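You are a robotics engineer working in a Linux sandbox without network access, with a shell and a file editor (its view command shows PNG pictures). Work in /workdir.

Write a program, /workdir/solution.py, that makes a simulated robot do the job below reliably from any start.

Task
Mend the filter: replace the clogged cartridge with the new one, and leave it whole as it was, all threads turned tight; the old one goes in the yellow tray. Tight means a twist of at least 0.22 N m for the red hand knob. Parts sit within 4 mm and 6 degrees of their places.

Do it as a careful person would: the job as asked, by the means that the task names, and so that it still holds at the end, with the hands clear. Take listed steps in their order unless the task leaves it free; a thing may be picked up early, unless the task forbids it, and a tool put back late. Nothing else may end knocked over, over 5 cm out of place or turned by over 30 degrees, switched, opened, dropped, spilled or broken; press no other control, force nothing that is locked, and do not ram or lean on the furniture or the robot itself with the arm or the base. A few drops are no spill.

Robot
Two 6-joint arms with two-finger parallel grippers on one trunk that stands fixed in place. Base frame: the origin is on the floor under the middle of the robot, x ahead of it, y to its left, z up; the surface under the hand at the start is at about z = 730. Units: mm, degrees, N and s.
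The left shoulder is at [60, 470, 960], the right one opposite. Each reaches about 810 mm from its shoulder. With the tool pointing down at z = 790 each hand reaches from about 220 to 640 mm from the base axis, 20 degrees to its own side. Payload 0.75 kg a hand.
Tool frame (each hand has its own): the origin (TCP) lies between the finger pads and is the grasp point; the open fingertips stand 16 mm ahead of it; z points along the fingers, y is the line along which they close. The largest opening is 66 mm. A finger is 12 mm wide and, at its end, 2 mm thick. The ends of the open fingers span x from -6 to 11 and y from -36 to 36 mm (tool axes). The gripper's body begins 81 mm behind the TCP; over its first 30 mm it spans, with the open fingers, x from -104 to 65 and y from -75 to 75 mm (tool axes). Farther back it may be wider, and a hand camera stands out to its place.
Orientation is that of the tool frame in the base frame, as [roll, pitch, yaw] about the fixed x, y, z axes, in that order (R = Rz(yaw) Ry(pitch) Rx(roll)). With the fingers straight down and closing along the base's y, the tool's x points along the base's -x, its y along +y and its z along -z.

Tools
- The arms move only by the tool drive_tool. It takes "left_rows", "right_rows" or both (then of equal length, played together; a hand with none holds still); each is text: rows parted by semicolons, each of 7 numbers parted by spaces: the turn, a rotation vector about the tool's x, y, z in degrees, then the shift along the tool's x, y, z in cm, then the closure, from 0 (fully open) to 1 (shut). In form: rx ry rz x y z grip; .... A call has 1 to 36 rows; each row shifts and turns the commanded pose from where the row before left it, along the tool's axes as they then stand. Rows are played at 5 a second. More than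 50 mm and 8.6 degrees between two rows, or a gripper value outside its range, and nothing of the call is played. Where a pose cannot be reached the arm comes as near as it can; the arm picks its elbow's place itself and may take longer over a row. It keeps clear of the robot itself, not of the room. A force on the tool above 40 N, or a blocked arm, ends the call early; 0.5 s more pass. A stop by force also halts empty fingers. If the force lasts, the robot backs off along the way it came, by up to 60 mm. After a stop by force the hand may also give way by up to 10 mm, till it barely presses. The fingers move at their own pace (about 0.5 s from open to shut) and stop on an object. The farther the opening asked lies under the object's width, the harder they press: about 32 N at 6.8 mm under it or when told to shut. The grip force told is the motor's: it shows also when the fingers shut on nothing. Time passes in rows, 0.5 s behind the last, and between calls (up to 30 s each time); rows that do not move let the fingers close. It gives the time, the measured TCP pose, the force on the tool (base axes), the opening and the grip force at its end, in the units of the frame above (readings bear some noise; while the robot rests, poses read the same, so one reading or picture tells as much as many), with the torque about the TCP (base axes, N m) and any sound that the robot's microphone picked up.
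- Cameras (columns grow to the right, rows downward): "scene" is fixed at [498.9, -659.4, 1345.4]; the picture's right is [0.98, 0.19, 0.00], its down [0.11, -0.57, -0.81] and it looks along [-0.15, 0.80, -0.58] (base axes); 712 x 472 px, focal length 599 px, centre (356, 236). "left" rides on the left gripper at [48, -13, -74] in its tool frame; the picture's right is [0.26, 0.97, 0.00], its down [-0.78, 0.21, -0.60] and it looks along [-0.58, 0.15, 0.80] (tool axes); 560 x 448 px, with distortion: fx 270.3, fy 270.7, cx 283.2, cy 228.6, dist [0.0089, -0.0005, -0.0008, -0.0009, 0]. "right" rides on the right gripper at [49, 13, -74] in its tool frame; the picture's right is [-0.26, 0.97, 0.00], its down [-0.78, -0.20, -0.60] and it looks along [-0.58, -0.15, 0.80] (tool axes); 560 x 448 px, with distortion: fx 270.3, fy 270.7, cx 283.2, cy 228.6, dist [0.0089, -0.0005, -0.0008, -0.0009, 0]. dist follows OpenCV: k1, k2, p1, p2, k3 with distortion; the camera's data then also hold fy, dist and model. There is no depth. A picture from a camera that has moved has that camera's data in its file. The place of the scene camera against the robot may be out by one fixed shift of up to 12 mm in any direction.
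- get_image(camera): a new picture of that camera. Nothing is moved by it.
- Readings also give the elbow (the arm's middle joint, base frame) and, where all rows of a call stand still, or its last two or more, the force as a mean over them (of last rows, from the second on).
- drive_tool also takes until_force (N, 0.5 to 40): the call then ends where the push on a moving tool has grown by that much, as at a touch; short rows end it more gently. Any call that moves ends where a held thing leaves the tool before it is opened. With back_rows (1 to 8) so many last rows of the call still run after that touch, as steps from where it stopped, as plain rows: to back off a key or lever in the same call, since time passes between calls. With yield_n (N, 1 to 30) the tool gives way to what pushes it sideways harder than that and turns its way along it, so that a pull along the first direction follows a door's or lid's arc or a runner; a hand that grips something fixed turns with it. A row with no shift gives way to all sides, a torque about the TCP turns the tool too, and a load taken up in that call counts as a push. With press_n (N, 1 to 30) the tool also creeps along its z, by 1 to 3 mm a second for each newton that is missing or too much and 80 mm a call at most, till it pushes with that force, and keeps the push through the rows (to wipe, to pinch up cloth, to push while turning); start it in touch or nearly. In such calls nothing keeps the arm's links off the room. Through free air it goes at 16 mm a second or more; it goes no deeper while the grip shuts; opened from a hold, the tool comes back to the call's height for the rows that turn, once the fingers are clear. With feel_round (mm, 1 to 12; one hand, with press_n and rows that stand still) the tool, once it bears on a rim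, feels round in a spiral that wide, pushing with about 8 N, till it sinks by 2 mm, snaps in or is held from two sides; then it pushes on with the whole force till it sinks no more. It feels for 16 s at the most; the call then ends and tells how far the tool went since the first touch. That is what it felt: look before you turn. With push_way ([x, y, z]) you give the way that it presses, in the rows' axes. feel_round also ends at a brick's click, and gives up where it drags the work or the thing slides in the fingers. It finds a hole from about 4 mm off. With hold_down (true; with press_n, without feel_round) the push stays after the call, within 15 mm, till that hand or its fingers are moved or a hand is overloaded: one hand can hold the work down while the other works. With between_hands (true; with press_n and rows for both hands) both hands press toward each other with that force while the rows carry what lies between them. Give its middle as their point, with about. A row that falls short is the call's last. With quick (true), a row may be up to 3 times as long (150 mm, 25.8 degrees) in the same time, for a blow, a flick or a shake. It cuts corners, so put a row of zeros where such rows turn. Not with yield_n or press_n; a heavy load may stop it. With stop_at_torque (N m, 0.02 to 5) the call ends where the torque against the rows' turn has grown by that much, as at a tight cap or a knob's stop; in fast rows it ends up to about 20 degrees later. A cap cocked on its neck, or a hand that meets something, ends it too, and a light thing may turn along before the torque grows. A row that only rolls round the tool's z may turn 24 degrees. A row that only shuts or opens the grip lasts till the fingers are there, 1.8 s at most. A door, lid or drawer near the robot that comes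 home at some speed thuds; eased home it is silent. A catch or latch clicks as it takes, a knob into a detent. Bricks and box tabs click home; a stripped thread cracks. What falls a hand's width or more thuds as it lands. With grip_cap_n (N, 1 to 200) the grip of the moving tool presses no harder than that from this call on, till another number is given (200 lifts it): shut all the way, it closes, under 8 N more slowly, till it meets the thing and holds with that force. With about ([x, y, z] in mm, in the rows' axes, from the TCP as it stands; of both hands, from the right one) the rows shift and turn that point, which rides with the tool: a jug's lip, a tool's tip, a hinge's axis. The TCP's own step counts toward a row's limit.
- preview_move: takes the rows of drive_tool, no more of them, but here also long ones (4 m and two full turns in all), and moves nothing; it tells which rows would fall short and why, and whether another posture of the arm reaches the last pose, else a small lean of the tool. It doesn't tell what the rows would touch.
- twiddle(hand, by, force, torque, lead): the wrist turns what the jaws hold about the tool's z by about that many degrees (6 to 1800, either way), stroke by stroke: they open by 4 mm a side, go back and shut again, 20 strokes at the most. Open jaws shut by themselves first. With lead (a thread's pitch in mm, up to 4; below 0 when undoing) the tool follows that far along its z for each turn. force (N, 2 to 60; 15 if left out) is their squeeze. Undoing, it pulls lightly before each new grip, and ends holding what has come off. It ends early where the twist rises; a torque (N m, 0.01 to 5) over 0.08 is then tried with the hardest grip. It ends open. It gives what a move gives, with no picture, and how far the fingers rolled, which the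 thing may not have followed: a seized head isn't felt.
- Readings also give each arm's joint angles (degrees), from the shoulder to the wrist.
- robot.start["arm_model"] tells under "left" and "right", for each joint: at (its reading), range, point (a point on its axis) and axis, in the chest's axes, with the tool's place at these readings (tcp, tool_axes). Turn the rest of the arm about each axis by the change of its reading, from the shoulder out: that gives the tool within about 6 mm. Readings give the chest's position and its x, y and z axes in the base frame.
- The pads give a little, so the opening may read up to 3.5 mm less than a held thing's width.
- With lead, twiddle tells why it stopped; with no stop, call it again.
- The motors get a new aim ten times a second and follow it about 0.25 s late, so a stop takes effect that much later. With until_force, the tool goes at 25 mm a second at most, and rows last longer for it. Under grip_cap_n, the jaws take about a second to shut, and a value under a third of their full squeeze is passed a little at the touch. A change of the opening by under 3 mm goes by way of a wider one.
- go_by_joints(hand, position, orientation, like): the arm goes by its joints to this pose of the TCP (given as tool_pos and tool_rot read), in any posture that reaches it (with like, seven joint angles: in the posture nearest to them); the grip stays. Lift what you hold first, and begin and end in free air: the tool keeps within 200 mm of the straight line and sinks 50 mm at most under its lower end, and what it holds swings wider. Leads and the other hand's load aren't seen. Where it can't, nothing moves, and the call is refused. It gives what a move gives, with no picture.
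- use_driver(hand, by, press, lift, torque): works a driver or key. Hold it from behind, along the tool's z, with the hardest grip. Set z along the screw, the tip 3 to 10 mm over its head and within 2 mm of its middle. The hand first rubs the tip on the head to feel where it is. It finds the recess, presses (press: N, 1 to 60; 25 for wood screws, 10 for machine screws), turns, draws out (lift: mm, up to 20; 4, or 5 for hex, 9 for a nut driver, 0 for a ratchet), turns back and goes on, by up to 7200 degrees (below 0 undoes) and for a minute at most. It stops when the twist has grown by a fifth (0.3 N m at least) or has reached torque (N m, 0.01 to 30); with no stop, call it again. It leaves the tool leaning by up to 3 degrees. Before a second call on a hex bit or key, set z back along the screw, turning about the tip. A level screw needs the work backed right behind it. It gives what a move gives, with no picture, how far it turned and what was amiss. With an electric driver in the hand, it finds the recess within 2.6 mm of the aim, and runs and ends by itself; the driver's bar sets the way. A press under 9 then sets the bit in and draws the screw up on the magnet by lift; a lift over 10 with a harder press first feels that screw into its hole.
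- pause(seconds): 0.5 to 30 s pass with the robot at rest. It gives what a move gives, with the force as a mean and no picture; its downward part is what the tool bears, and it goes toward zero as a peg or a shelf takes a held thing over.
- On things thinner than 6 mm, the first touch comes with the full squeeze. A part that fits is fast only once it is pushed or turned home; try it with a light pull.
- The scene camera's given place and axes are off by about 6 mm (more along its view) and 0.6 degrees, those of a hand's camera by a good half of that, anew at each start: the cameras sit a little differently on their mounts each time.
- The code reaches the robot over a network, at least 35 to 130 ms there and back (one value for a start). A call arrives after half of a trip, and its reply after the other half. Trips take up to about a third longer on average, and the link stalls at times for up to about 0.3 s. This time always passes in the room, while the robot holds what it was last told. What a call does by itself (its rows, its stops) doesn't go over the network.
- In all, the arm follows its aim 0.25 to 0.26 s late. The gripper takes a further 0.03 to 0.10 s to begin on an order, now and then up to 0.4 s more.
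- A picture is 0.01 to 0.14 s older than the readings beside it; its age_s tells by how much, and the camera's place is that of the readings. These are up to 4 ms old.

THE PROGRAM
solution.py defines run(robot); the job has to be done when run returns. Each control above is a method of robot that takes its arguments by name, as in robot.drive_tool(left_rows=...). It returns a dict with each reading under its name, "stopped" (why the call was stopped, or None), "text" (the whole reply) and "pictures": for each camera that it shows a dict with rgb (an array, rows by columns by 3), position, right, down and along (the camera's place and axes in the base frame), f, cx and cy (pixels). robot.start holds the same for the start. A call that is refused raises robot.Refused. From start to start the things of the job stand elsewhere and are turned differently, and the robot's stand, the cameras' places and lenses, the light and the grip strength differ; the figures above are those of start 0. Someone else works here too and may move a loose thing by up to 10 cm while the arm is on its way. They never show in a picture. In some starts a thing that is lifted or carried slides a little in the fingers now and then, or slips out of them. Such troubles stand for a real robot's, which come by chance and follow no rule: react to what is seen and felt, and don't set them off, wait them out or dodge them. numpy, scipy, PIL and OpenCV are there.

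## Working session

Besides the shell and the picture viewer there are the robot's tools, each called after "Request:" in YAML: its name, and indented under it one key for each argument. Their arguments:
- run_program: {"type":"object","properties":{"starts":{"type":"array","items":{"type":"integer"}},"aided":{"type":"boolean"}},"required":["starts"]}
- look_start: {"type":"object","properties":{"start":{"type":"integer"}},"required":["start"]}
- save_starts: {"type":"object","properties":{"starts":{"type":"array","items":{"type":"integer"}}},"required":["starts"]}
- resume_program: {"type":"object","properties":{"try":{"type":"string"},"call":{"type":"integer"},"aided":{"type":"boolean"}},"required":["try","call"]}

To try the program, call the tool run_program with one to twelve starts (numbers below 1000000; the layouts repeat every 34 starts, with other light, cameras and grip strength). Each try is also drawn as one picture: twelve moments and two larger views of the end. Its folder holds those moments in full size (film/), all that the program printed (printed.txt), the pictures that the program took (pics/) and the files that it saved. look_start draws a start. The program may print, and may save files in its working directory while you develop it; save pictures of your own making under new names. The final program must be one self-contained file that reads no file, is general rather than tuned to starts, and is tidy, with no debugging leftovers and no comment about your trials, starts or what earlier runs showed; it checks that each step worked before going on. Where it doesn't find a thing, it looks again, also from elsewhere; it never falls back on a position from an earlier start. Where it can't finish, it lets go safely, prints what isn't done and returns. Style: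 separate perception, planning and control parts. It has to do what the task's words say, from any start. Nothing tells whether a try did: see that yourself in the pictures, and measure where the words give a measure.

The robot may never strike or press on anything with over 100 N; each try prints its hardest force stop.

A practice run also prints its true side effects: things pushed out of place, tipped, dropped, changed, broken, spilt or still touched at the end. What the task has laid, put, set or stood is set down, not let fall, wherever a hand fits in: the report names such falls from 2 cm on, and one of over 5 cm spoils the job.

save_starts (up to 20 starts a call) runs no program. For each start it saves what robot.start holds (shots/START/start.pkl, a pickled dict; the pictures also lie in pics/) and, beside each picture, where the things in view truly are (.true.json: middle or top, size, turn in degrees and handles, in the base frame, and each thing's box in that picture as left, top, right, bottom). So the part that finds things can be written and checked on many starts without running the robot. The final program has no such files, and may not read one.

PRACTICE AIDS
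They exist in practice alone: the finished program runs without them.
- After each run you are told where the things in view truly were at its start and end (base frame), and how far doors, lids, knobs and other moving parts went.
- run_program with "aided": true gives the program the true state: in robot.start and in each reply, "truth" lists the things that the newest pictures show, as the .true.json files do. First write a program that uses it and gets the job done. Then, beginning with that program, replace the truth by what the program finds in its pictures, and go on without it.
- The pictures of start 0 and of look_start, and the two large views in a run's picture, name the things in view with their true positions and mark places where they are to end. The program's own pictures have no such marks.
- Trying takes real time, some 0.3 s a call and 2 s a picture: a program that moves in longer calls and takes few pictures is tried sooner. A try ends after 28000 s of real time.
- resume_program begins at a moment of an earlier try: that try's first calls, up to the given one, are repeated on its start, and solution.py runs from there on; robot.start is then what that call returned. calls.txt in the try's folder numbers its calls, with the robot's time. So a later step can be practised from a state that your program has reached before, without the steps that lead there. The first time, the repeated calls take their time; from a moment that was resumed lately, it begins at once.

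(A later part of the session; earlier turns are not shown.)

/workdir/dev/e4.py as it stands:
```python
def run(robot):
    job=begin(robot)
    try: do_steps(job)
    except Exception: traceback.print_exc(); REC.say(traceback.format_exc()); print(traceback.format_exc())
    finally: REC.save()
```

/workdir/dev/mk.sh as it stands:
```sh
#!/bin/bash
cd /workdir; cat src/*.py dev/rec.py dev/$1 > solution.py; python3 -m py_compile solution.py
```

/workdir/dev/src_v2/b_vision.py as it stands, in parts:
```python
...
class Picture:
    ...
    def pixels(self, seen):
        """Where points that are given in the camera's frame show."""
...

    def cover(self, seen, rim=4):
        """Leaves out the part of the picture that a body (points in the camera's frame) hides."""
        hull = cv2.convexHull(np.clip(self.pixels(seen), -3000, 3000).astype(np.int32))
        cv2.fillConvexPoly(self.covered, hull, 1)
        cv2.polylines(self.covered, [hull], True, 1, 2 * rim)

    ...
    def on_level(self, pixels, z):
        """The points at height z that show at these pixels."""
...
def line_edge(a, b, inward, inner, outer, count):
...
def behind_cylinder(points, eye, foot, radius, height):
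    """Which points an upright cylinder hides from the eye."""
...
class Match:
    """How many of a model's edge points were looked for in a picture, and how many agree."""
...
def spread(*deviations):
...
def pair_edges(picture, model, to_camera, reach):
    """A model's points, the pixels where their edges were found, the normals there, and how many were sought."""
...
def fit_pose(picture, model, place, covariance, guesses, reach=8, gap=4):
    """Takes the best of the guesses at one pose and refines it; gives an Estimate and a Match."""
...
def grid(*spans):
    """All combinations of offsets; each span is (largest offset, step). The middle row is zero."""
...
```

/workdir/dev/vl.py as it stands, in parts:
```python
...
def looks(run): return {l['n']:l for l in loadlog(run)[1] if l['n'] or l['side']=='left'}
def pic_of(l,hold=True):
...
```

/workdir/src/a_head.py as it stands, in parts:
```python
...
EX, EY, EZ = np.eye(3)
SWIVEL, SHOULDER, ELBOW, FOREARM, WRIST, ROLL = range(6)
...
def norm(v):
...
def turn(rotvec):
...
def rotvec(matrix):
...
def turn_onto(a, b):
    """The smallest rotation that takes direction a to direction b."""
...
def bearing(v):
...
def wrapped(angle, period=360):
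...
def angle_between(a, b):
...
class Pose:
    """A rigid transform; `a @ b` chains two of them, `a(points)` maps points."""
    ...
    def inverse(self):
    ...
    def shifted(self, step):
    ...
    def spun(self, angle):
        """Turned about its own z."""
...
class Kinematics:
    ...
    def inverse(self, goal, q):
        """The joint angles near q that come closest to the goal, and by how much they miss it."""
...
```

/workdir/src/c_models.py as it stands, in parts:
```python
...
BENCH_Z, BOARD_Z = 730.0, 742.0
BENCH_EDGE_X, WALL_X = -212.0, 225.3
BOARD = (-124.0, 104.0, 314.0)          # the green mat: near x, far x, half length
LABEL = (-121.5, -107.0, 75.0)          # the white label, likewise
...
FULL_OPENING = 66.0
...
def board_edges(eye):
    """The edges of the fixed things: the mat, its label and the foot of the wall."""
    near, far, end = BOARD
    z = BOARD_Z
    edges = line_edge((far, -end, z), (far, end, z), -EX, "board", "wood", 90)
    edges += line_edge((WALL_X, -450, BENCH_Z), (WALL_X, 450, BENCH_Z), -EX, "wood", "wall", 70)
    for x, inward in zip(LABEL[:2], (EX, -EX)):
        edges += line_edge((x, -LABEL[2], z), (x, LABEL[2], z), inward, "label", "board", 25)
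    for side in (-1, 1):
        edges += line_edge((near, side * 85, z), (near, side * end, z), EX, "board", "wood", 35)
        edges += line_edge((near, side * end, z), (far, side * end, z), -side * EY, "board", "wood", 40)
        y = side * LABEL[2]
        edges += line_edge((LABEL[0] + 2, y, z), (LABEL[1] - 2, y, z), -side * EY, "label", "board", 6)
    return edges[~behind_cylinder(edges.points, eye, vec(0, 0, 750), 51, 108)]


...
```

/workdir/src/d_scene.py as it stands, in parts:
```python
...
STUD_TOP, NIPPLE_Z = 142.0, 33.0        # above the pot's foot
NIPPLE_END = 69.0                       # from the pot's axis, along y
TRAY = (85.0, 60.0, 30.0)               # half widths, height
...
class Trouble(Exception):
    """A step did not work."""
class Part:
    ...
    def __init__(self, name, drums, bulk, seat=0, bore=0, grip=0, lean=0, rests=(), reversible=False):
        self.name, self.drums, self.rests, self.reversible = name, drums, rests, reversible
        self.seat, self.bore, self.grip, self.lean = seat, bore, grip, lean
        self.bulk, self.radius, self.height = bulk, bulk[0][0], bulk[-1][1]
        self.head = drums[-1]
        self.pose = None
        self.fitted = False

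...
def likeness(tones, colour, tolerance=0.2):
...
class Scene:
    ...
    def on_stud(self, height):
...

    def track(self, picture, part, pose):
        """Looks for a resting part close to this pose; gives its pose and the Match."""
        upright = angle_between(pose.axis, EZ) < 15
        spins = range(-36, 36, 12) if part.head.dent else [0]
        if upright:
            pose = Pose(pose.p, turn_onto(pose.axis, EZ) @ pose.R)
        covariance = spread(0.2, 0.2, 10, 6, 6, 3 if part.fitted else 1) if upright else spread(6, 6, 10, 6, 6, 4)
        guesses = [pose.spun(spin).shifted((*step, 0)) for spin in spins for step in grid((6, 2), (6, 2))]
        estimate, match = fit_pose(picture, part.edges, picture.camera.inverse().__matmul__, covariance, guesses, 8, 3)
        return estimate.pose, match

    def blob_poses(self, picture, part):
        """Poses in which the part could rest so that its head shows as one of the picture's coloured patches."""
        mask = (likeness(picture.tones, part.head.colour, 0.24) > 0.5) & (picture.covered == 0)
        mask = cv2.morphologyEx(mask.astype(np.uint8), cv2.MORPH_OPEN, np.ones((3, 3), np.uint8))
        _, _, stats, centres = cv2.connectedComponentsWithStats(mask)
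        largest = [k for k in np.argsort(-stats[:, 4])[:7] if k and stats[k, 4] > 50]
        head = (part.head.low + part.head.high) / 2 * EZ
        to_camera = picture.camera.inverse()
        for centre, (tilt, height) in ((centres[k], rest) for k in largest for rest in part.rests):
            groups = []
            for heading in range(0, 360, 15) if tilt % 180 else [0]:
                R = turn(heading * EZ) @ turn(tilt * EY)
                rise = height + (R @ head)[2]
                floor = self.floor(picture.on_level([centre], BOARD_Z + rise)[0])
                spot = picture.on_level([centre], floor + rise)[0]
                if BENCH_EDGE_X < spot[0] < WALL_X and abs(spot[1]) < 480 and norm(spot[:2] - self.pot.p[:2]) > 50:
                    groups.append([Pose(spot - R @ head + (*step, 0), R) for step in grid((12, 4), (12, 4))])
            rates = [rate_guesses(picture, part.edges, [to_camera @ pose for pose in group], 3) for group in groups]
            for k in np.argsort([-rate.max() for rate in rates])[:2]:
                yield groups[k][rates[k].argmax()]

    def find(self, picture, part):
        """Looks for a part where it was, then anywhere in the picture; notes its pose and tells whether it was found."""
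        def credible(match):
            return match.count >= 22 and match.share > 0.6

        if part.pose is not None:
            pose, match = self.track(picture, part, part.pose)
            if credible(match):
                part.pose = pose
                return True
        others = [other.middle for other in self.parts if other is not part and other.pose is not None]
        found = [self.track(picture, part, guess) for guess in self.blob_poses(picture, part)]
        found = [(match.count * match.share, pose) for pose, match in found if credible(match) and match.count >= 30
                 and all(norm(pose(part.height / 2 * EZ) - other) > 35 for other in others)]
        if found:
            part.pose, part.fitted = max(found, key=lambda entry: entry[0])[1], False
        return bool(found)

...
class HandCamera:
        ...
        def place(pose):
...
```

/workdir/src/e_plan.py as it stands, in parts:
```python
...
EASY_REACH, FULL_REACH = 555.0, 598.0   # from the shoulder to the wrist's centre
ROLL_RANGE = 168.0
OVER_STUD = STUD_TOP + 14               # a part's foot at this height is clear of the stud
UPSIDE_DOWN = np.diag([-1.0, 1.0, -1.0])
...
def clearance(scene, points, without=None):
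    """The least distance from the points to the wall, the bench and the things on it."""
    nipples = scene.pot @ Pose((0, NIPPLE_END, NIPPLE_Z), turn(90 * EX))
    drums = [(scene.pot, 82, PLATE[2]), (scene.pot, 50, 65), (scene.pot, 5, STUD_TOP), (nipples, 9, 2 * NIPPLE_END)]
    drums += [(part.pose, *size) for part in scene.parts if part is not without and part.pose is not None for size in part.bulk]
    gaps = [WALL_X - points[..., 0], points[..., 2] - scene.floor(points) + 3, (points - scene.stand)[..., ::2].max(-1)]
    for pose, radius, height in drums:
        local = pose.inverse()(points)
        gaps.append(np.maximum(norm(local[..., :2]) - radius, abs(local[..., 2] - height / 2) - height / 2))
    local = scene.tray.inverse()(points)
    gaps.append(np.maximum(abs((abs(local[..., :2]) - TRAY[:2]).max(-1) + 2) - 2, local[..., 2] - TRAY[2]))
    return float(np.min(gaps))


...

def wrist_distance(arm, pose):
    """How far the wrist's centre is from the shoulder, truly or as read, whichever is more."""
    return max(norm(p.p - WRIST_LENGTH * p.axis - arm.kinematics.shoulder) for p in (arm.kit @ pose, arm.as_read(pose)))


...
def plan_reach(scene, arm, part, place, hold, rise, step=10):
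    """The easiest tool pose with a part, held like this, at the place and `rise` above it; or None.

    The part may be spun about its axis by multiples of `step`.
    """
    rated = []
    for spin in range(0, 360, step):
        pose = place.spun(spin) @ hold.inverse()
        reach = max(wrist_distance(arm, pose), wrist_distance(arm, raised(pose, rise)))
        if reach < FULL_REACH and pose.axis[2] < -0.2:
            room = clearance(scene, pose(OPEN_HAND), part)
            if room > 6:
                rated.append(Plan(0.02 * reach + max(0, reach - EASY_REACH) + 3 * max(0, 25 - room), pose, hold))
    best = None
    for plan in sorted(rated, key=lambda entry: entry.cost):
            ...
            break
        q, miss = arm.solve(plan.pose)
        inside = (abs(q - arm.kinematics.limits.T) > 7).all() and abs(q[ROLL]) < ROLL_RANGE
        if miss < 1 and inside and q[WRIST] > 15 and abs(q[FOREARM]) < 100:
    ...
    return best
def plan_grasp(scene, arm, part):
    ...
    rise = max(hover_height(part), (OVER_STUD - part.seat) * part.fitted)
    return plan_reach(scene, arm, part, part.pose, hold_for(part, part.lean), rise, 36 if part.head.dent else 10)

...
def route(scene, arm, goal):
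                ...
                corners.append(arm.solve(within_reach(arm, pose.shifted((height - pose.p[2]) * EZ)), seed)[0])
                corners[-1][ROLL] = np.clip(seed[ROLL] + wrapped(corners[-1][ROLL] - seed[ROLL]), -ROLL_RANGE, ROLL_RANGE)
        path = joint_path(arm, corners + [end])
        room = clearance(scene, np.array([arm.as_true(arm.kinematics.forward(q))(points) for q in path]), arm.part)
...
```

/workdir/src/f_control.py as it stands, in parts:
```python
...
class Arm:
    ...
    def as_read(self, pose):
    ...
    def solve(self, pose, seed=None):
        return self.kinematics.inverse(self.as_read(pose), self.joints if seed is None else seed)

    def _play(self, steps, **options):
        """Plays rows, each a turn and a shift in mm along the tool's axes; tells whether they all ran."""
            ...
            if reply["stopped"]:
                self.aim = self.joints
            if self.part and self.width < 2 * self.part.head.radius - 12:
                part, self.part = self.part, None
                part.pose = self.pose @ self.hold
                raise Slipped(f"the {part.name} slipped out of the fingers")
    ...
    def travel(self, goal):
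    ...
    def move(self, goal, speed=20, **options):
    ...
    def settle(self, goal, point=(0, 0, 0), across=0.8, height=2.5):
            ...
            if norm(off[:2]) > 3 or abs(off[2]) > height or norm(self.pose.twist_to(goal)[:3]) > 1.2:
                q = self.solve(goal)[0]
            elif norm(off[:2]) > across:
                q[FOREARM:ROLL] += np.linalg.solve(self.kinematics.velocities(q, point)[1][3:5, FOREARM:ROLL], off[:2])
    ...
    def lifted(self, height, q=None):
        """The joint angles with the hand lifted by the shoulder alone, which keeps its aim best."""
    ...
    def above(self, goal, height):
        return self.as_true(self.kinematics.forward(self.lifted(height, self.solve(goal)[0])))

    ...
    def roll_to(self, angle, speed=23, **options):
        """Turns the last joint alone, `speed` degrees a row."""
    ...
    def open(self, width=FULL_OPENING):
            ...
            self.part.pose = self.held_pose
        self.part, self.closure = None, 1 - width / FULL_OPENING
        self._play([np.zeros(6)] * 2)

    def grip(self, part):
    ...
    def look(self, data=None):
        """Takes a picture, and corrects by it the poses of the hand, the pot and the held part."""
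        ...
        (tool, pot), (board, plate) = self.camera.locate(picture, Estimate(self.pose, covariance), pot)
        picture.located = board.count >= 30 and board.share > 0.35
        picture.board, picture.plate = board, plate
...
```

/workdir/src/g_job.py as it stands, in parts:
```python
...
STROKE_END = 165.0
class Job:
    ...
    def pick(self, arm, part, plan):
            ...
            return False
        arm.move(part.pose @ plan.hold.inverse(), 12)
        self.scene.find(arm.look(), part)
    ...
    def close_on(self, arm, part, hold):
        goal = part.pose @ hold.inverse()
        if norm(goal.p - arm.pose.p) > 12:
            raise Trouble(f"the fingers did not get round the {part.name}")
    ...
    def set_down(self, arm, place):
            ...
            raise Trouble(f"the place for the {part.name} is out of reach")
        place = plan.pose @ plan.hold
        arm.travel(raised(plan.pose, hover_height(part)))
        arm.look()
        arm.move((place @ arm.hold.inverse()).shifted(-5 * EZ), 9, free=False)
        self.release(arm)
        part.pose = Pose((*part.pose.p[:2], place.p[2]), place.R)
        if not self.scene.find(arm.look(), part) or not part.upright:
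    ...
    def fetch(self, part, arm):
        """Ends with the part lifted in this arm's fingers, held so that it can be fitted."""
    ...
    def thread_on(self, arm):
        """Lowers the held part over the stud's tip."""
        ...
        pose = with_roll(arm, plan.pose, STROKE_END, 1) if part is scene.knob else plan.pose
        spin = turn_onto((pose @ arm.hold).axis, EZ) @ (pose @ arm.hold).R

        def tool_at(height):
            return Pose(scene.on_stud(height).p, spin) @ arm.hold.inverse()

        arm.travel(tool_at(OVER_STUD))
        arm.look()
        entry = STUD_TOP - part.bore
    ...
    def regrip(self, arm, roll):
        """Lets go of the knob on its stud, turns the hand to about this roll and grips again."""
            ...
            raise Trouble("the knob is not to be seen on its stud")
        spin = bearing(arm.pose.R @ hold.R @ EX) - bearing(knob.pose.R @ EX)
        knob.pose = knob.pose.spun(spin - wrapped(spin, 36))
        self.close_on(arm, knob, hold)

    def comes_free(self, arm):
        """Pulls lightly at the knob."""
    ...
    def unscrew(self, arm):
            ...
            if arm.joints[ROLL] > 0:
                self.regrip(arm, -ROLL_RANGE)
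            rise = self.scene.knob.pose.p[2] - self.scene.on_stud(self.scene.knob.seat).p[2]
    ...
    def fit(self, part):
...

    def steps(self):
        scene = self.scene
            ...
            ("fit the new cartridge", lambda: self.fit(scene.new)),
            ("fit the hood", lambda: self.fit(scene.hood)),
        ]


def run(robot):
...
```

View /tmp/m.png

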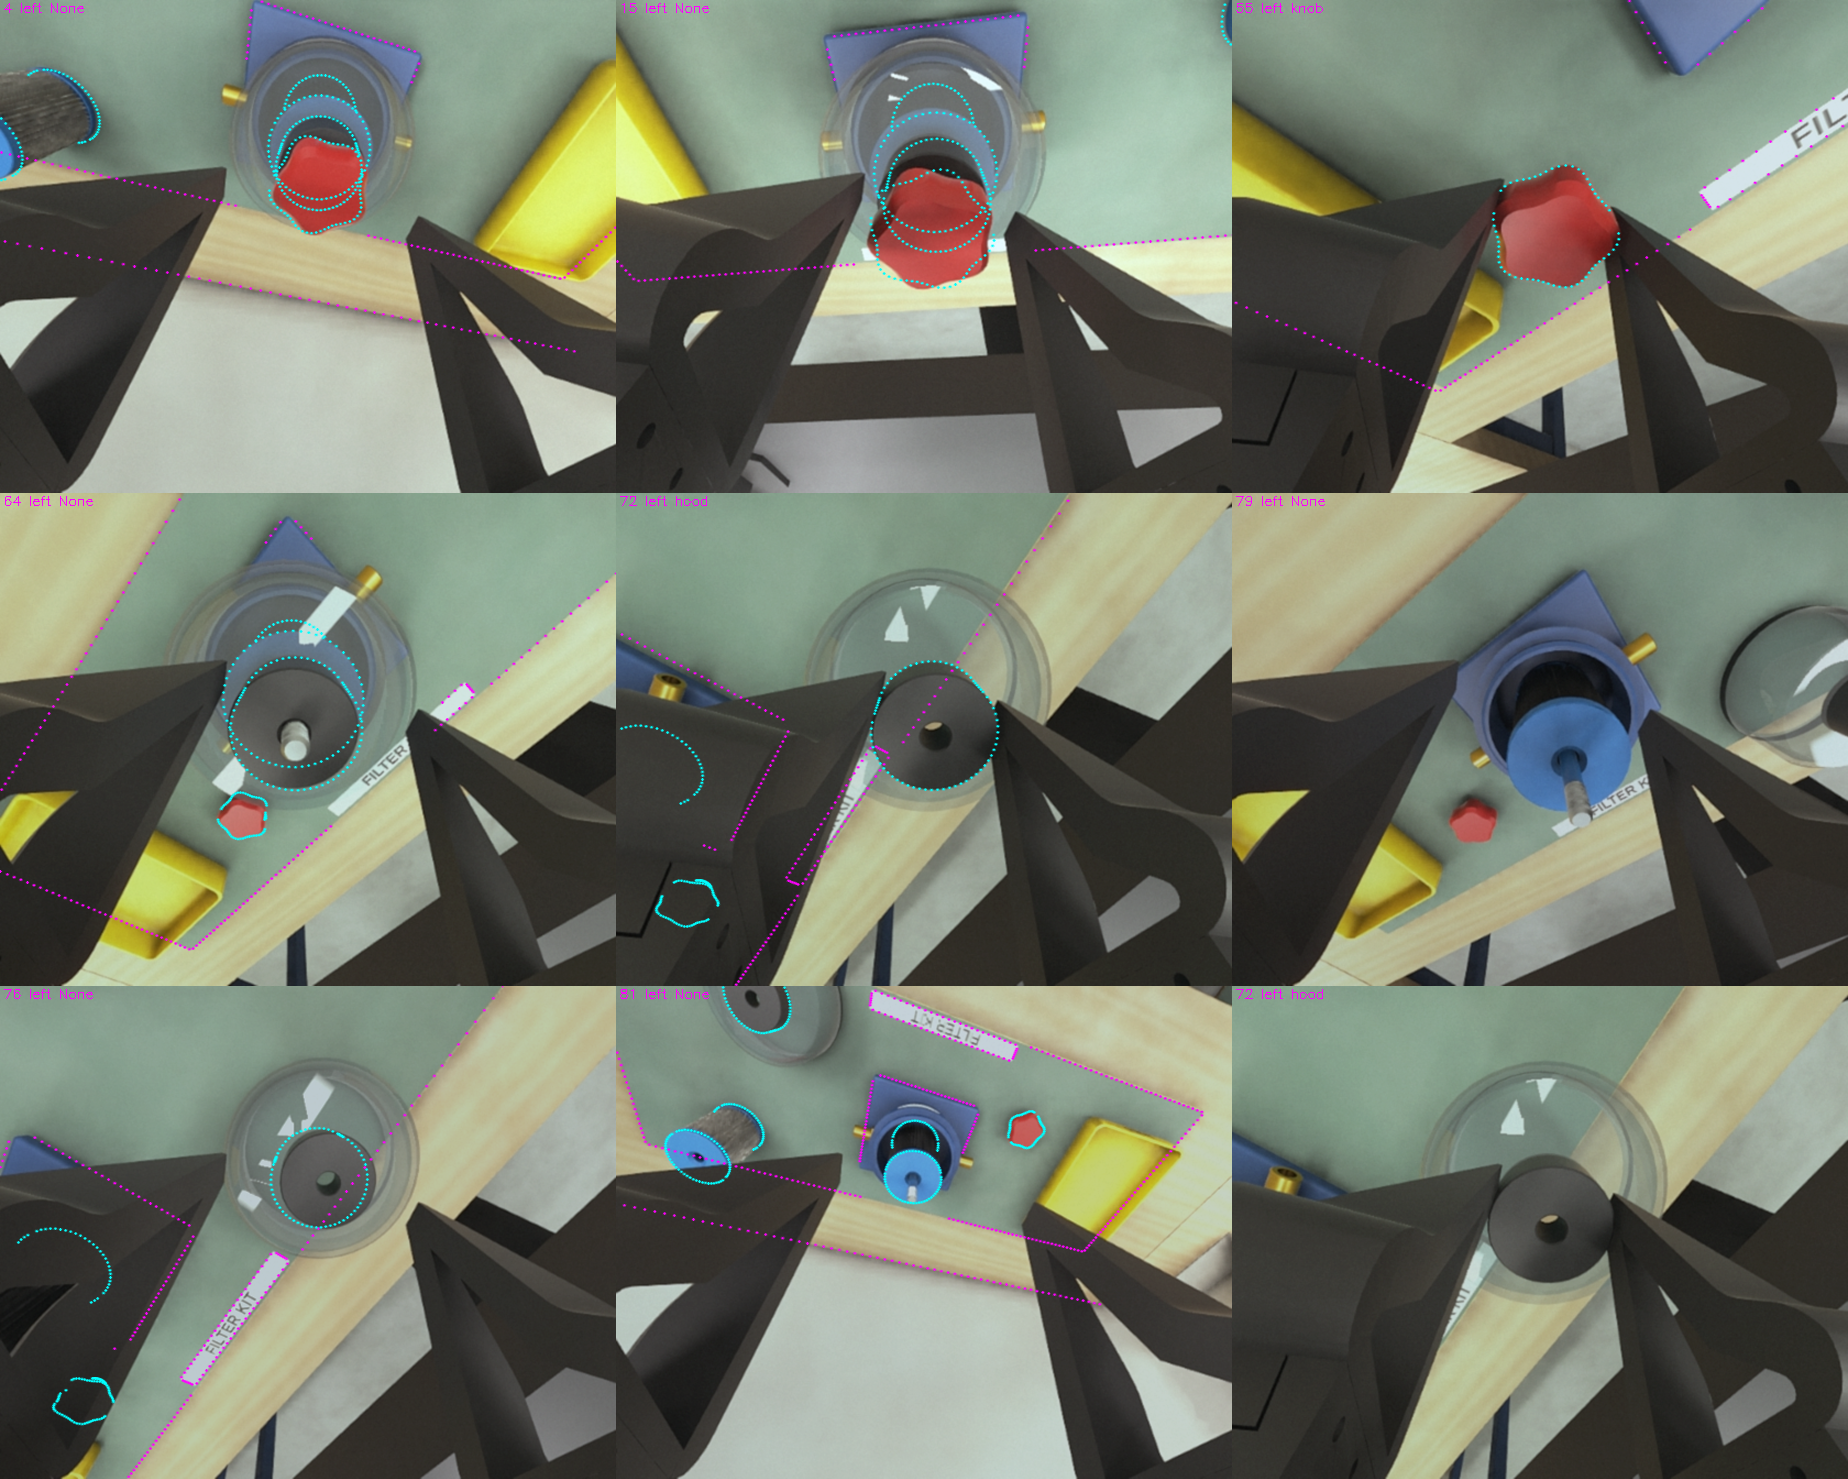

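```bash
cd /workdir; cat > dev/ed.py <<'E'
def sub(f,a,b,n=1):
    f='/workdir/'+f; s=open(f).read(); assert s.count(a)>=1,(f,a); open(f,'w').write(s.replace(a,b) if n==0 else s.replace(a,b,n))
def cut(f,a,b,new):
    f='/workdir/'+f; s=open(f).read(); i=s.index(a); j=s.index(b,i) if b else len(s); open(f,'w').write(s[:i]+new+s[j:])
E
python3 - <<'E'
exec(open('/workdir/dev/ed.py').read())
sub('src/c_models.py','''    for x, inward in zip(LABEL''','''    edges += line_edge((BENCH_EDGE_X, -400, BENCH_Z), (BENCH_EDGE_X, 400, BENCH_Z), EX, "wood", None, 60)
    for x, inward in zip(LABEL''')
cut('src/d_scene.py','    def track(','    def blob_poses','''    def track(self, picture, part, pose):
        """Looks for a resting part close to this pose; gives its pose and the Match."""
        upright = angle_between(pose.axis, EZ) < 15
        spins = range(-36, 36, 12) if part.head.dent else [0]
        if upright:
            pose = Pose(pose.p, turn_onto(pose.axis, EZ) @ pose.R)

        def model(eye):
            edges = part.edges(eye)
            return edges[~behind_cylinder(pose(edges.points), picture.camera.p, self.pot.p, *POT_BODY)]

        covariance = spread(0.2, 0.2, 10, 6, 6, 3 if part.fitted else 1) if upright else spread(6, 6, 10, 6, 6, 4)
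        guesses = [pose.spun(spin).shifted((*step, 0)) for spin in spins for step in grid((6, 2), (6, 2))]
        estimate, match = fit_pose(picture, model, picture.camera.inverse().__matmul__, covariance, guesses, 8, 3)
        return estimate.pose, match

''')
sub('src/d_scene.py','''        mask = (likeness(picture.tones, part.head.colour, 0.24) > 0.5) & (picture.covered == 0)
        mask = cv2.morphologyEx(mask.astype(np.uint8), cv2.MORPH_OPEN, np.ones((3, 3), np.uint8))
''','''        mask = ((likeness(picture.tones, part.head.colour, 0.24) > 0.5) & (picture.covered == 0)).astype(np.uint8)
        for other in self.parts:
            if other is not part and other.pose is not None and other.head.colour == part.head.colour:
                cv2.fillConvexPoly(mask, picture.hull((picture.camera.inverse() @ other.pose)(other.hull())), 0)
        mask = cv2.morphologyEx(mask, cv2.MORPH_OPEN, np.ones((3, 3), np.uint8))
''')
sub('src/b_vision.py','''    def cover(self, seen, rim=4):
        """Leaves out the part of the picture that a body (points in the camera's frame) hides."""
        hull = cv2.convexHull(np.clip(self.pixels(seen), -3000, 3000).astype(np.int32))
''','''    def hull(self, seen):
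        """The outline of a body, given by points in the camera's frame."""
        return cv2.convexHull(np.clip(self.pixels(seen), -3000, 3000).astype(np.int32))

    def cover(self, seen, rim=4):
        """Leaves out the part of the picture that this body hides."""
        hull = self.hull(seen)
''')
sub('src/d_scene.py','''            if credible(match):
                part.pose = pose
                return True
''','''            if credible(match):
                part.pose = pose
            if credible(match) or part.fitted:
                return credible(match)
''')
sub('src/d_scene.py','part.pose, part.fitted = max(found, key=lambda entry: entry[0])[1], False','part.pose = max(found, key=lambda entry: entry[0])[1]')
sub('src/d_scene.py','NIPPLE_END = 69.0 ','POT_BODY = (50.0, 63.0)                 # radius, height\nNIPPLE_END = 69.0 ')
sub('src/e_plan.py','(scene.pot, 50, 65)','(scene.pot, *POT_BODY)')
sub('src/e_plan.py','ROLL_RANGE = 168.0\n','EASY_ROLL, FULL_ROLL = 158.0, 171.0     # of the last joint, either way\n')
sub('src/e_plan.py','abs(q[ROLL]) < ROLL_RANGE','abs(q[ROLL]) < EASY_ROLL')
sub('src/e_plan.py','''                corners[-1][ROLL] = np.clip(seed[ROLL] + wrapped(corners[-1][ROLL] - seed[ROLL]), -ROLL_RANGE, ROLL_RANGE)
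''','')
sub('src/e_plan.py','''def wrist_distance(''','''def aligned(pose, hold, place, step=0):
    """The tool pose, turned least from this one, at which a part with this hold is at the place.

    The part's spin about its axis is free, or free by multiples of `step`.
    """
    R = turn_onto(pose.R @ hold.axis, place.axis) @ pose.R
    if step:
        R = turn(place.axis * wrapped(rotvec(place.R @ (R @ hold.R).T) @ place.axis, step)) @ R
    return Pose(place.p - R @ hold.p, R)


def wrist_distance(''')
sub('src/e_plan.py','36 if part.head.dent else 10','part.step or 10',0)
sub('src/d_scene.py','''        self.head = drums[-1]
''','''        self.head = drums[-1]
        self.step = 36 if self.head.dent else 0         # the turn from one even grasp on its lobes to the next
''')
sub('src/f_control.py','''        return self.kinematics.inverse(self.as_read(pose), self.joints if seed is None else seed)
''','''        """The joint angles for a pose and their miss; given a seed, the last joint stays on its side."""
        q, miss = self.kinematics.inverse(self.as_read(pose), self.joints if seed is None else seed)
        if seed is not None:
            q[ROLL] = seed[ROLL] + wrapped(q[ROLL] - seed[ROLL])
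        q[ROLL] = np.clip(q[ROLL], -FULL_ROLL, FULL_ROLL)
        return q, miss
''')
sub('src/f_control.py','q = self.solve(goal)[0]\n            elif','q = self.solve(goal, q)[0]\n            elif')
sub('src/f_control.py','self.lifted(height, self.solve(goal)[0])','self.lifted(height, self.solve(goal, self.joints)[0])')
sub('src/f_control.py','''                self.aim = self.joints
            if self.part''','''                self.aim = self.joints
            elif "out of reach" in reply["text"]:
                self.aim = self.joints + self.sag
            if self.part''')
sub('src/f_control.py','''        self.part, self.closure = None, 1 - width / FULL_OPENING
        self._play([np.zeros(6)] * 2)''','''        self.part, self.closure = None, 1 - width / FULL_OPENING
        if abs(self.width - width) > 1:
            self._play([np.zeros(6)] * 2)''')
sub('src/f_control.py','''board.count >= 30 and board.share > 0.35''','''board.count + plate.count >= 28 and board.share > 0.35''')
cut('src/g_job.py','        arm.move(part.pose @ plan.hold.inverse(), 12)','        if norm(goal.p','''        arm.move(aligned(plan.pose, plan.hold, part.pose, part.step), 12)
        self.scene.find(arm.look(), part)
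        self.close_on(arm, part, plan.hold)
        return True

    def close_on(self, arm, part, hold):
        goal = aligned(arm.pose, hold, part.pose, part.step)
''')
sub('src/g_job.py','''        place = plan.pose @ plan.hold
''','')
sub('src/g_job.py','arm.move((place @ arm.hold.inverse()).shifted(-5 * EZ), 9, free=False)','arm.move(aligned(plan.pose, arm.hold, place).shifted(-5 * EZ), 9, free=False)')
sub('src/g_job.py','part.pose = Pose((*part.pose.p[:2], place.p[2]), place.R)','part.pose = Pose((*part.pose.p[:2], place.p[2]), part.pose.R)')
cut('src/g_job.py','        spin = turn_onto((pose @ arm.hold)','        arm.travel(tool_at','''
        def tool_at(height):
            return aligned(pose, arm.hold, scene.on_stud(height))

''')
sub('src/g_job.py','''        spin = bearing(arm.pose.R @ hold.R @ EX) - bearing(knob.pose.R @ EX)
        knob.pose = knob.pose.spun(spin - wrapped(spin, 36))
''','')
sub('src/g_job.py','self.regrip(arm, -ROLL_RANGE)','self.regrip(arm, 3 - FULL_ROLL)')
sub('src/g_job.py','''    def steps(self):''','''    def start_knob(self):
        arm, knob = self.near, self.scene.knob
        self.fetch(knob, arm)
        self.thread_on(arm)
        arm.roll_to(-STROKE_END)
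        if self.comes_free(arm):
            raise Trouble("the knob does not take the thread")
        knob.fitted = True

    def run_down_knob(self):
        arm, knob = self.near, self.scene.knob
        for _ in range(12):
            self.regrip(arm, FULL_ROLL - 3)
            if knob.pose.p[2] - self.scene.on_stud(knob.seat).p[2] < 2.5:
                return
            arm.roll_to(-STROKE_END, stop_at_torque=0.2)

    def steps(self):''')
sub('src/g_job.py','''            ("fit the hood", lambda: self.fit(scene.hood)),
''','''            ("fit the hood", lambda: self.fit(scene.hood)),
            ("start the knob on its thread", self.start_knob),
            ("run the knob down", self.run_down_knob),
''')
E
cat > dev/t5.py <<'E'
exec(open('/workdir/dev/vl.py').read().split("if __name__")[0])
L=looks('008')
for n in (79,81):
    p,sc,cam,held=pic_of(L[n]); sc.old.pose=sc.on_stud(20); sc.old.fitted=True
    pose,m=sc.track(p,sc.old,sc.old.pose); print(n,pose.p,m.count,m.tried)
# where is the bench edge?
for n,l in L.items():
    p,sc,cam,held=pic_of(l)
    model=lambda e: line_edge((BENCH_EDGE_X, -400, BENCH_Z), (BENCH_EDGE_X, 400, BENCH_Z), EX, "wood", None, 60)
    pts,found,nrm,tried=pair_edges(p,model,p.camera.inverse(),18)
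    if len(pts)>4: x=p.on_level(found,730)[:,0]; print(n,l['located'],len(pts),tried,np.median(x).round(1),x.std().round(1))
E
python3 dev/t5.py
```

```text
79 [  0.9   -0.93 763.87] 51 60
81 [ -2.33  -0.9  764.33] 56 60
10 False 18 18 -209.9 1.0
15 False 22 22 -208.4 9.8
21 False 17 21 -208.7 8.1
27 False 19 22 -209.3 1.9
32 False 21 22 -208.9 1.9
38 False 19 23 -209.0 2.2
47 False 22 22 -209.2 1.9
55 True 19 19 -206.4 0.8
59 True 25 25 -208.0 0.3
62 True 38 39 -209.0 0.3
64 True 31 31 -209.4 3.6
72 False 33 33 -208.5 1.5
76 True 34 34 -209.2 0.2
79 True 30 32 -209.1 0.3
```

```bash
cd /workdir; sed -i 's/BENCH_EDGE_X, WALL_X = -212.0/BENCH_EDGE_X, WALL_X = -209.0/' src/c_models.py; sed -i 's/except Exception: traceback.print_exc(); REC.say(traceback.format_exc()); print(traceback.format_exc())/except Exception: REC.say(traceback.format_exc()); print(traceback.format_exc()[-400:])/' dev/e4.py; cat >> dev/mock.py <<'E'
E
sed -i 's/^Job.unscrew=.*/Job.unscrew=lambda self,arm: None\nJob.comes_free=lambda self,arm: False\nJob.run_down_knob=lambda self: None/' dev/mock.py; python3 dev/mock.py 33 0 && dev/mk.sh e4.py
```

```text
33 [420. 150.] left l^kno c46 l:kno->(-60,120)c58 l^hoo c55 l:hoo->(-80,-150)c10 l^old c45 l:old->(0,245)c7 r^new c12 r:new->(40,-150)c42 l^new c43 l^hoo c10 l^kno c58 2.2s rows 747
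0 [ 470. -100.] right r^kno c70 r:kno->(-70,-260)c58 r^hoo c56 r:hoo->(-50,-150)c8 r^old c46 r:old->(-90,120)c13 l^old c11 l:old->(0,245)c10 r^new c10 r^hoo c8 r^kno c58 3.9s rows 815
```

Request:
run_program:
  starts: [33]
  aided: true

```text
start 33: the program ran to its end; ended at 234 s after 124 calls; force stops 0; side effects: filter new is still touched; picture: runs/009_start33/film.png
truly, at the start (base frame, mm): new cartridge middle [470.0, -54.0, 784.0], turned -153.0 degrees; filter hood middle [420.0, 150.0, 834.0], turned -90.0 degrees; red hand knob middle [420.0, 150.0, 885.0], turned -90.0 degrees; clogged cartridge middle [420.0, 150.0, 804.0], turned -90.0 degrees; yellow tray top [420.0, 395.0, 746.0], turned -90.0 degrees; yellow tray middle [420.0, 395.0, 757.0], turned -90.0 degrees; dust filter pot middle [420.0, 150.0, 813.0], turned -90.0 degrees; filter kit board middle [410.0, 150.0, 736.0], turned -90.0 degrees
truly, at the end (base frame, mm): new cartridge middle [463.0, 3.0, 805.0], turned 167.0 degrees; filter hood middle [341.0, -1.0, 780.0], turned -110.0 degrees; red hand knob middle [380.0, 269.0, 754.0], turned -11.0 degrees; clogged cartridge middle [423.0, 394.0, 788.0], turned -70.0 degrees; yellow tray top [420.0, 395.0, 746.0], turned -90.0 degrees; dust filter pot middle [420.0, 150.0, 813.0], turned -90.0 degrees; filter kit board middle [410.0, 150.0, 736.0], turned -90.0 degrees; blue mailer left inner wall middle [115.0, -586.0, 731.0], turned to 0.0 degrees (shut 90.0, open 0.0); blue mailer left lid wing middle [290.0, -675.0, 731.0], turned to 0.0 degrees (shut 90.0, open 0.0); blue mailer left back ear middle [202.0, -665.0, 731.0], turned to 0.0 degrees (shut 90.0, open 0.0); yellow tray middle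 [420.0, 395.0, 757.0], turned -90.0 degrees; blue mailer left outer wall middle [115.0, -655.0, 731.0], turned to -0.0 degrees (shut 90.0, open 0.0)
truly, parts that move: blue mailer left back ear turns from 90 (shut) to 0 (open) degrees: 0 at the start, 0 to 0 on the way, 0 at the end; blue mailer left inner wall turns from 90 (shut) to 0 (open) degrees: 0 at the start, 0 to 0 on the way, 0 at the end; blue mailer left lid wing turns from 90 (shut) to 0 (open) degrees: 0 at the start, 0 to 0 on the way, 0 at the end; blue mailer left outer wall turns from 90 (shut) to 0 (open) degrees: -0 at the start, -0 to -0 on the way, -0 at the end
checkpoint find the kit call 0 t 0.0
checkpoint take off the knob call 68 t 124.1
checkpoint take off the hood call 81 t 146.0
checkpoint put the old cartridge in the tray call 94 t 168.4
ine 1503, in g
    try: r=f(self,*a,**k)
           ~^^^^^^^^^^^^^
  File "solution.py", line 1349, in fetch
    self.lift_off(arm)
    ~~~~~~~~~~~~~^^^^^
  File "solution.py", line 1503, in g
    try: r=f(self,*a,**k)
           ~^^^^^^^^^^^^^
  File "solution.py", line 1323, in lift_off
    raise Trouble(f"the {part.name} does not come up")
<run_path>.Trouble: the new cartridge does not come up
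```

```bash
cd /workdir; cut -c1-235 runs/009_start33/trace.txt | awk '$1>=58' | grep -v "park\|File\|~~\|try:" | head -120
```

```text
58 l t103.6 r4 p[ -3.2   0.5 898.8] q[  40.6   28.8   79.7    2.3   72.4 -158.7] F[ 0.9 -0.3 -0.6] Tz-0.05 w51.9 tilt[ 0.2 -0.1]  
59 l t105.1 r3 p[ -2.8   0.9 898.8] q[  40.5   28.8   79.6    2.2   72.5 -158.7] F[ 0.8 -1.   1.1] Tz-0.01 w36.8 tilt[0.2 0. ]  
60 l t108.9 r16 p[ -2.2   1.  899.5] q[ 40.5  28.9  79.5   2.2  72.6 164.6] F[ 2.  -1.1  4.3] Tz0.05 w36.8 held[ -1.7   0.4 879.1][-0.1 -0.1]  
60 == comes_free left
61 l t110.3 r4 p[ -2.2   1.1 903.7] q[ 40.4  28.2  79.7   2.3  72.5 165. ] F[ 3.2 -1.7 -3.3] Tz0.03 w36.8 held[ -1.6   0.3 883.3][-0.5  0.2]  
61 == lift_off left
62 l t112.0 r6 p[ -3.    1.3 917.5] q[ 40.5  27.6  78.    2.2  75.2 165.1] F[-0.6  0.6 -4.8] Tz0.02 w36.8 held[ -2.5   0.6 897.1][-0.2 -0. ]  
62 == set_down left [-40. 120. 742.]
63 l t116.8 r15 p[-40.7 120.7 796.8] q[ 30.3  23.1 112.9   3.1  45.4 145.4] F[ 1.3 -0.3 -1.8] Tz0.00 w36.8 held[-40.4 120.  776.4][0.1 0.1]  
64   hold not seen
64   look l 1 b68/74 pl6/14 err[ 0.8 -1.8 -1.3  1.  -2.9 -0.1] pot[-0.2  0.2] y0.1 T(0 0 813 y-90 t0) hold[0.8 0.  0.4] lean0.1,-0.0 mid[-39.1 120.7 789. ] T(-39 119 789 y-11 t1)
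65 l t119.5 r9 p[-39.8 122.  761.9] q[ 30.5  27.9 113.8   2.7  39.3 145.8] F[-3.3  2.3 14.8] Tz-0.01 w36.8 held[-39.5 121.3 741.5][ 0.1 -0. ]  
65 == release left
66 l t121.9 r2 p[-39.8 121.9 761.9] q[ 30.5  28.  113.8   2.7  39.3 145.8] F[ 1.3 -0.3  0.5] Tz-0.04 w65.8 tilt[ 0.  -0.1]  
67 l t124.1 r7 p[-39.  117.7 801.1] q[ 30.9  22.5 112.9   2.7  45.2 146. ] F[ 1.6 -1.1 -1.7] Tz-0.01 w65.8 tilt[ 0.3 -0.5]  
68   look l 1 b76/89 pl13/15 err[ 0.8 -1.8 -1.2  1.  -2.8 -0.2] pot[ 0.4 -1. ] y0.3 T(0 0 813 y-90 t0) 
68   find knob True [-39.8 119.7 753.7] tilt0 y80 T(-40 119 754 y-11 t0)
68 == put_aside hood
68 == fetch hood left
68 == pick left hood 
69 l t127.6 r14 p[ -0.1   2.1 901.4] q[ 39.   22.1  91.1   6.4  56.9 157.4] F[-2.6  2.1 -1. ] Tz-0.04 w65.8 tilt[ 5.8 -9.8]  
70   look l 1 b139/152 pl7/11 err[ 1.  -1.9 -0.8 -0.5 -3.9 -0.8] pot[ 0.4 -1. ] y0.3 T(0 0 813 y-90 t0) 
70   find hood True [ -0.3  -0.6 836.1] tilt0 y120 T(0 0 834 y-90 t0)
71 l t129.9 r8 p[ -0.8  -1.2 874. ] q[ 38.8  24.5  92.9   7.9  52.5 155. ] F[ 0.9 -0.4  0. ] Tz-0.00 w65.8 tilt[  5.8 -10.3]  
72   look l 1 b114/126 pl9/10 err[ 1.  -1.9 -0.9 -0.9 -4.2 -0.8] pot[ 0.4 -1. ] y0.3 T(0 0 813 y-90 t0) 
72   find hood True [ -0.4  -0.3 835.7] tilt0 y120 T(0 0 834 y-90 t0)
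73 l t131.3 r4 p[  0.3  -0.2 873.9] q[ 38.8  24.6  92.8   7.1  52.5 155.3] F[ 0.9  0.  -0.4] Tz0.02 w65.8 tilt[ 6.1 -9.9]  
74 l t132.7 r3 p[ -0.5  -1.2 874.1] q[ 38.9  24.5  92.8   7.4  52.5 155.4] F[ 0.1 -1.2 -0.1] Tz-0.02 w38.6 tilt[  6.  -10.1]  
74 == lift_off left
75 l t135.7 r12 p[ -1.5  -1.1 971.9] q[ 38.9  18.2  83.    6.4  68.6 157.7] F[-0.6  0.  -4. ] Tz0.01 w38.6 held[ -1.7  -0.4 895. ][-0.2 -0.1]  
75 == set_down left [ -80. -150.  742.]
76 l t139.6 r16 p[ -82.7 -150.2  844.7] q[ 56.6  38.3  74.8   8.   57.  153.2] F[-3.   4.  -1.6] Tz-0.06 w38.6 held[ -83.2 -148.8  767.8][ 0.3 -0.5]  
77   look l 1 b110/113 pl0/0 err[ 0.3 -1.9 -0.7 -2.1 -4.7 -1.5] pot[ 0.4 -1. ] y0.3 T(0 0 813 y-90 t0) hold[-0.9 -0.1  0.9] lean11.5,0.2 mid[ -84.  -150.4  805.4] T(-84 -150 806 y-110 t0)
78 l t141.8 r8 p[ -78.6 -151.3  818.7] q[ 56.3  41.1  74.8   8.1  54.3 152.3] F[-3.7  5.   8. ] Tz0.01 w38.6 held[ -78.4 -151.   741.6][-0.1  0.3]  
78 == release left
79 l t143.8 r2 p[ -78.5 -151.6  818.7] q[ 56.3  41.1  74.9   8.   54.  152.3] F[ 3.2 -4.2  0.6] Tz-0.00 w65.5 tilt[  2.  -11.7]  
80 l t146.0 r7 p[ -77.1 -153.   852.7] q[ 56.3  38.5  72.7   7.5  58.5 153.1] F[-0.1 -0.8 -0.1] Tz0.00 w65.5 tilt[  2.2 -11.9]  
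81   look l 1 b125/140 pl32/32 err[ 0.3 -1.9 -0.6 -2.2 -4.8 -1.6] pot[-0.9 -0.5] y-0.3 T(0 0 813 y-90 t0) 
81   find hood True [ -79.4 -150.5  780.4] tilt0 y99 T(-79 -151 780 y-110 t0)
81 == discard_old
81 == fetch old cartridge left
81 == pick left old cartridge 
82 l t148.7 r10 p[ -0.5   0.  879.4] q[ 38.6  23.9  92.6   7.3  53.3 155.7] F[-1.8  0.7 -1.5] Tz0.03 w65.5 tilt[  6.2 -10.7]  
83   look l 1 b107/130 pl10/10 err[ 1.1 -2.  -0.8 -1.1 -4.5 -0.4] pot[-0.9 -0.5] y-0.3 T(0 0 813 y-90 t0) 
83   find old cartridge True [ -0.9  -0.5 805.4] tilt0 y120 T(0 0 804 y-90 t0)
84 l t151.2 r9 p[  0.1  -2.2 836.2] q[ 38.6  28.2  95.2   9.   46.2 154.4] F[ 0.7 -0.6  0.6] Tz0.03 w65.5 tilt[  6.1 -10.7]  
85   look l 1 b58/70 pl4/4 err[ 0.9 -1.9 -1.1 -1.3 -4.8 -0.7] pot[-0.9 -0.5] y-0.3 T(0 0 813 y-90 t0) 
85   find old cartridge True [ -0.6  -0.4 805.3] tilt0 y120 T(0 0 804 y-90 t0)
86 l t152.7 r4 p[ -0.7   0.3 834.1] q[ 38.6  28.2  95.4   8.3  46.3 154.6] F[-0.2  0.6 -0.6] Tz0.02 w65.5 tilt[  5.9 -10.3]  
87 l t154.0 r3 p[ -0.6   0.1 834.5] q[ 38.7  28.2  95.3   8.2  46.6 154.7] F[-2.9  2.3  0.3] Tz-0.02 w53.1 tilt[  5.9 -10.2]  
87 == lift_off left
88 l t157.4 r14 p[ -0.8  -0.7 968.4] q[ 38.7  18.6  83.1   6.6  68.5 158.1] F[-0.8  0.9 -4.2] Tz0.02 w53.1 held[ -1.   -1.  896.7][ 0.3 -0.1]  
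88 == set_down left [  0. 245. 746.]
89 l t161.6 r17 p[ -0.6 243.  863. ] q[  7.3   8.8 120.   11.3  43.1 140.7] F[-0.3 -0.5 -1.8] Tz-0.01 w53.1 held[ -0.  242.2 791.3][-0.2  0.4]  
90   look l 1 b45/56 pl14/15 err[ 2.  -1.3 -1.3 -1.1 -2.2 -1.1] pot[-0.9 -0.4] y-0.4 T(0 0 813 y-90 t0) hold[ 0.3 -0.1  0.7] lean12.1,-0.2 mid[ -0.4 245.8 833.4] T(0 246 833 y-70 t1)
91 l t164.3 r10 p[  2.6 244.3 818.4] q[  6.9  14.7 122.8  15.7  33.4 135.9] F[-1.6  1.4 18.1] Tz0.02 w53.1 held[  3.7 243.7 746.8][-0.6  0.3]  
91 == release left
92 l t166.3 r2 p[  2.8 244.5 818.5] q[  6.9  14.7 122.7  15.6  33.4 135.9] F[0.5 0.3 0.9] Tz-0.02 w66.1 tilt[ 9.9 -7.8]  
93 l t168.4 r8 p[  4.1 244.  867.3] q[  6.9   8.1 120.2  12.9  42.  139.8] F[ 0.7 -0.4  0. ] Tz-0.02 w66.1 tilt[10.2 -8. ]  
94   look l 1 b70/99 pl17/19 err[ 1.9 -1.2 -1.3 -1.  -2.  -1.3] pot[-0.9 -0.5] y-0.4 T(0 0 813 y-90 t0) 
94   find old cartridge True [  2.8 243.3 789.4] tilt0 y141 T(3 244 788 y-70 t0)
94 == fit new cartridge
94 == fetch new cartridge left
94 == pass_on new cartridge left
94 == pick right new cartridge 
95 l t171.4 r11 p[-121.4  269.2 1031.8] q[  9.7 -21.1 116.6   2.4  84.7 110.6] F[ 0.3  1.3 -0.4] Tz0.02 w66.1 tilt[ 0.6 -0.3]  
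96 r t177.2 r26 p[  44.7 -199.7  852. ] q[ 44.2  46.6  57.4   4.8  66.5 155.1] F[4.1 3.2 1. ] Tz0.02 w66.1 tilt[ 3.7 11. ]  
97   look r 1 b69/80 pl10/11 err[ 0.8 -0.8  2.   1.2 -0.2 -0.3] pot[-0.9 -0.5] y-0.4 T(0 0 813 y-90 t0) 
97   find new cartridge True [  50.3 -203.9  784.9] tilt0 y-110 T(50 -204 784 y-153 t0)
98 r t179.7 r9 p[  47.1 -202.9  812.1] q[ 44.   49.5  60.2   5.5  60.9 153.8] F[2.  1.8 0.4] Tz0.04 w66.1 tilt[ 3.9 10.9]  
99   look r 1 b56/58 pl0/0 err[ 0.8 -0.9  2.   0.9 -0.3  0.2] pot[-0.9 -0.5] y-0.4 T(0 0 813 y-90 t0) 
99   find new cartridge True [  50.3 -203.6  785.1] tilt0 y-110 T(50 -204 784 y-153 t0)
100 r t181.2 r4 p[  48.6 -202.4  814. ] q[ 43.8  49.6  59.7   5.9  61.2 153.3] F[-5.3 -4.1 -0.3] Tz-0.01 w66.1 tilt[ 3.8 11.2]  
101 r t182.5 r4 p[  51.  -204.   813.8] q[ 43.8  49.7  59.6   5.   61.  153.4] F[-2.6 -1.5 -0.7] Tz0.01 w66.1 tilt[ 4.6 10.8]  
102 r t184.1 r3 p[  50.5 -204.   814.7] q[ 43.8  49.7  59.4   5.2  61.4 153.2] F[-2.8 -2.6  0.6] Tz0.01 w51.3 tilt[ 4.2 10.8]  
102 == lift_off right
103 r t186.3 r8 p[  49.6 -204.9  839.7] q[ 43.8  48.   57.6   5.   65.5 153.9] F[-1.6 -2.2 -1.4] Tz-0.04 w51.3 held[  49.6 -205.3  767.6][0.1 0.5]  
103 == set_down right [  40. -150.  742.]
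105 r t197.3 r48 p[  40.8 -149.8  859.2] q[  50.9   57.5   35.5   -4.5   77.6 -157.1] F[-6.  -7.8 -1.8] Tz-0.03 w51.3 held[  41.2 -149.9  787.1][-0.1  0.2]  
106   look r 1 b84/103 pl45/50 err[ 0.8 -0.4  2.1  0.5 -0.3 -0.8] pot[ 0.1 -0.4] y-0.4 T(0 0 813 y-90 t0) hold[-0.8  0.1  2.1] lean15.7,0.9 mid[  38.  -150.8  827.6] T(40 -148 829 y168 t0)
107 r t200.0 r10 p[  41.8 -150.7  814. ] q[  51.7   55.1   49.6   -8.3   61.9 -153.8] F[6.9 8.  0.8] Tz-0.03 w51.3 held[  42.2 -150.6  740.7][-0.4 -0.2]  
107 == release right
108 r t201.2 r2 p[  41.8 -150.5  814.3] q[  51.7   55.1   49.5   -8.3   62.  -153.8] F[ 0.8  0.2 -1.1] Tz0.00 w66.1 tilt[14.2  7.3]  
109 r t203.4 r8 p[  41.2 -151.1  856. ] q[  51.7   52.5   46.3   -7.8   67.9 -154.8] F[5.2 5.6 0. ] Tz0.02 w66.1 tilt[14.   7.1]  
110   look r 1 b95/112 pl37/42 err[ 0.6 -0.5  2.1  0.2 -0.3 -0.6] pot[ 0.1 -0.2] y-0.3 T(0 0 813 y-90 t0) 
110   find new cartridge True [  44.  -150.3  784.9] tilt0 y-153 T(44 -149 784 y167 t0)
110 == pick left new cartridge 
112 r t215.1 r51 p[-123.7 -571.5 1033.3] q[ 11.2 -22.6 117.6   0.4  84.  143.3] F[-0.8  0.   1.3] Tz0.04 w66.1 tilt[1.3 1.2]  
113 l t219.7 r20 p[  46.1 -147.7  846.5] q[ 46.7  57.3  38.3   6.7  74.  153.9] F[ 3.2 -3.8  0.6] Tz-0.05 w66.1 tilt[  3.3 -10.1]  
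114   look l 1 b84/89 pl61/64 err[ 1.  -2.1 -0.2 -1.1 -6.5 -0. ] pot[-0.4 -0.2] y-0.2 T(0 0 813 y-90 t0) 
114   find new cartridge True [  43.7 -150.9  785. ] tilt0 y107 T(44 -149 784 y167 t0)
115 l t222.3 r8 p[  44.3 -149.3  814.1] q[ 46.3  58.6  42.3   8.   69.3 151.3] F[-6.5  6.1 -0.8] Tz-0.02 w66.1 tilt[  3.5 -11.3]  
116   look l 1 b60/66 pl48/64 err[ 0.8 -2.1 -0.2 -1.3 -6.2 -0.4] pot[-0.5 -0.2] y0.1 T(0 0 813 y-90 t0) 
116   find new cartridge True [  44.  -150.3  785. ] tilt0 y107 T(44 -149 784 y167 t0)
117 l t223.7 r4 p[  45.5 -151.6  814.3] q[ 46.4  58.7  42.    8.2  68.8 151.4] F[ 4.6 -5.4  0.3] Tz-0.00 w66.1 tilt[  3.8 -12.1]  
118 l t225.1 r4 p[  44.3 -150.   816.9] q[ 46.3  58.6  41.6   8.2  70.  151.4] F[-6.9  8.2 -0.6] Tz0.01 w66.1 tilt[  3.3 -11.6]  
119 l t226.5 r4 p[  46.6 -151.6  816.1] q[ 46.3  59.2  40.7   8.   69.9 151.3] F[ 4.5 -5.3  0.6] Tz0.00 w66.1 tilt[  3.7 -11.8]  
120 l t227.8 r4 p[  45.5 -150.4  813.2] q[ 46.4  59.2  41.2   7.7  69.7 151.5] F[ 6.  -5.4  0.5] Tz0.02 w66.1 tilt[  3.6 -11.4]  
121 l t229.2 r4 p[  43.2 -149.6  811.5] q[ 46.4  59.2  41.5   8.2  69.9 151.4] F[-1.5  2.  -1.1] Tz-0.04 w66.1 tilt[  3.  -11.3]  
122 l t230.6 r4 p[  44.3 -149.3  810.7] q[ 46.4  59.3  41.5   7.9  69.7 151.3] F[-5.6  5.9 -1.1] Tz0.00 w66.1 tilt[  3.2 -11.2]  
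123 l t232.0 r3 p[  44.5 -149.6  810.7] q[ 46.4  59.2  41.6   7.9  69.6 151.4] F[ 7.2 -7.6  4. ] Tz-0.04 w53.1 tilt[  3.4 -11.3]  
123 == lift_off left
124 l t234.2 r8 p[  42.7 -147.9  831.4] q[ 46.4  58.   39.9   7.7  73.2 151.9] F[ 7.2 -8.6 -0.9] Tz-0.01 w53.1 held[  42.1 -147.8  763.2][ 0.6 -0.5]  
124 Traceback (most recent call last):
    step(); checkpoint(job,name)
           ~^^^^^^^^^^^^^
    self.fetch(part, arm)
           ~^^^^^^^^^^^^^
    self.lift_off(arm)
           ~^^^^^^^^^^^^^
    raise Trouble(f"the {part.name} does not come up")
<run_path>.Trouble: the new cartridge does not come up
```

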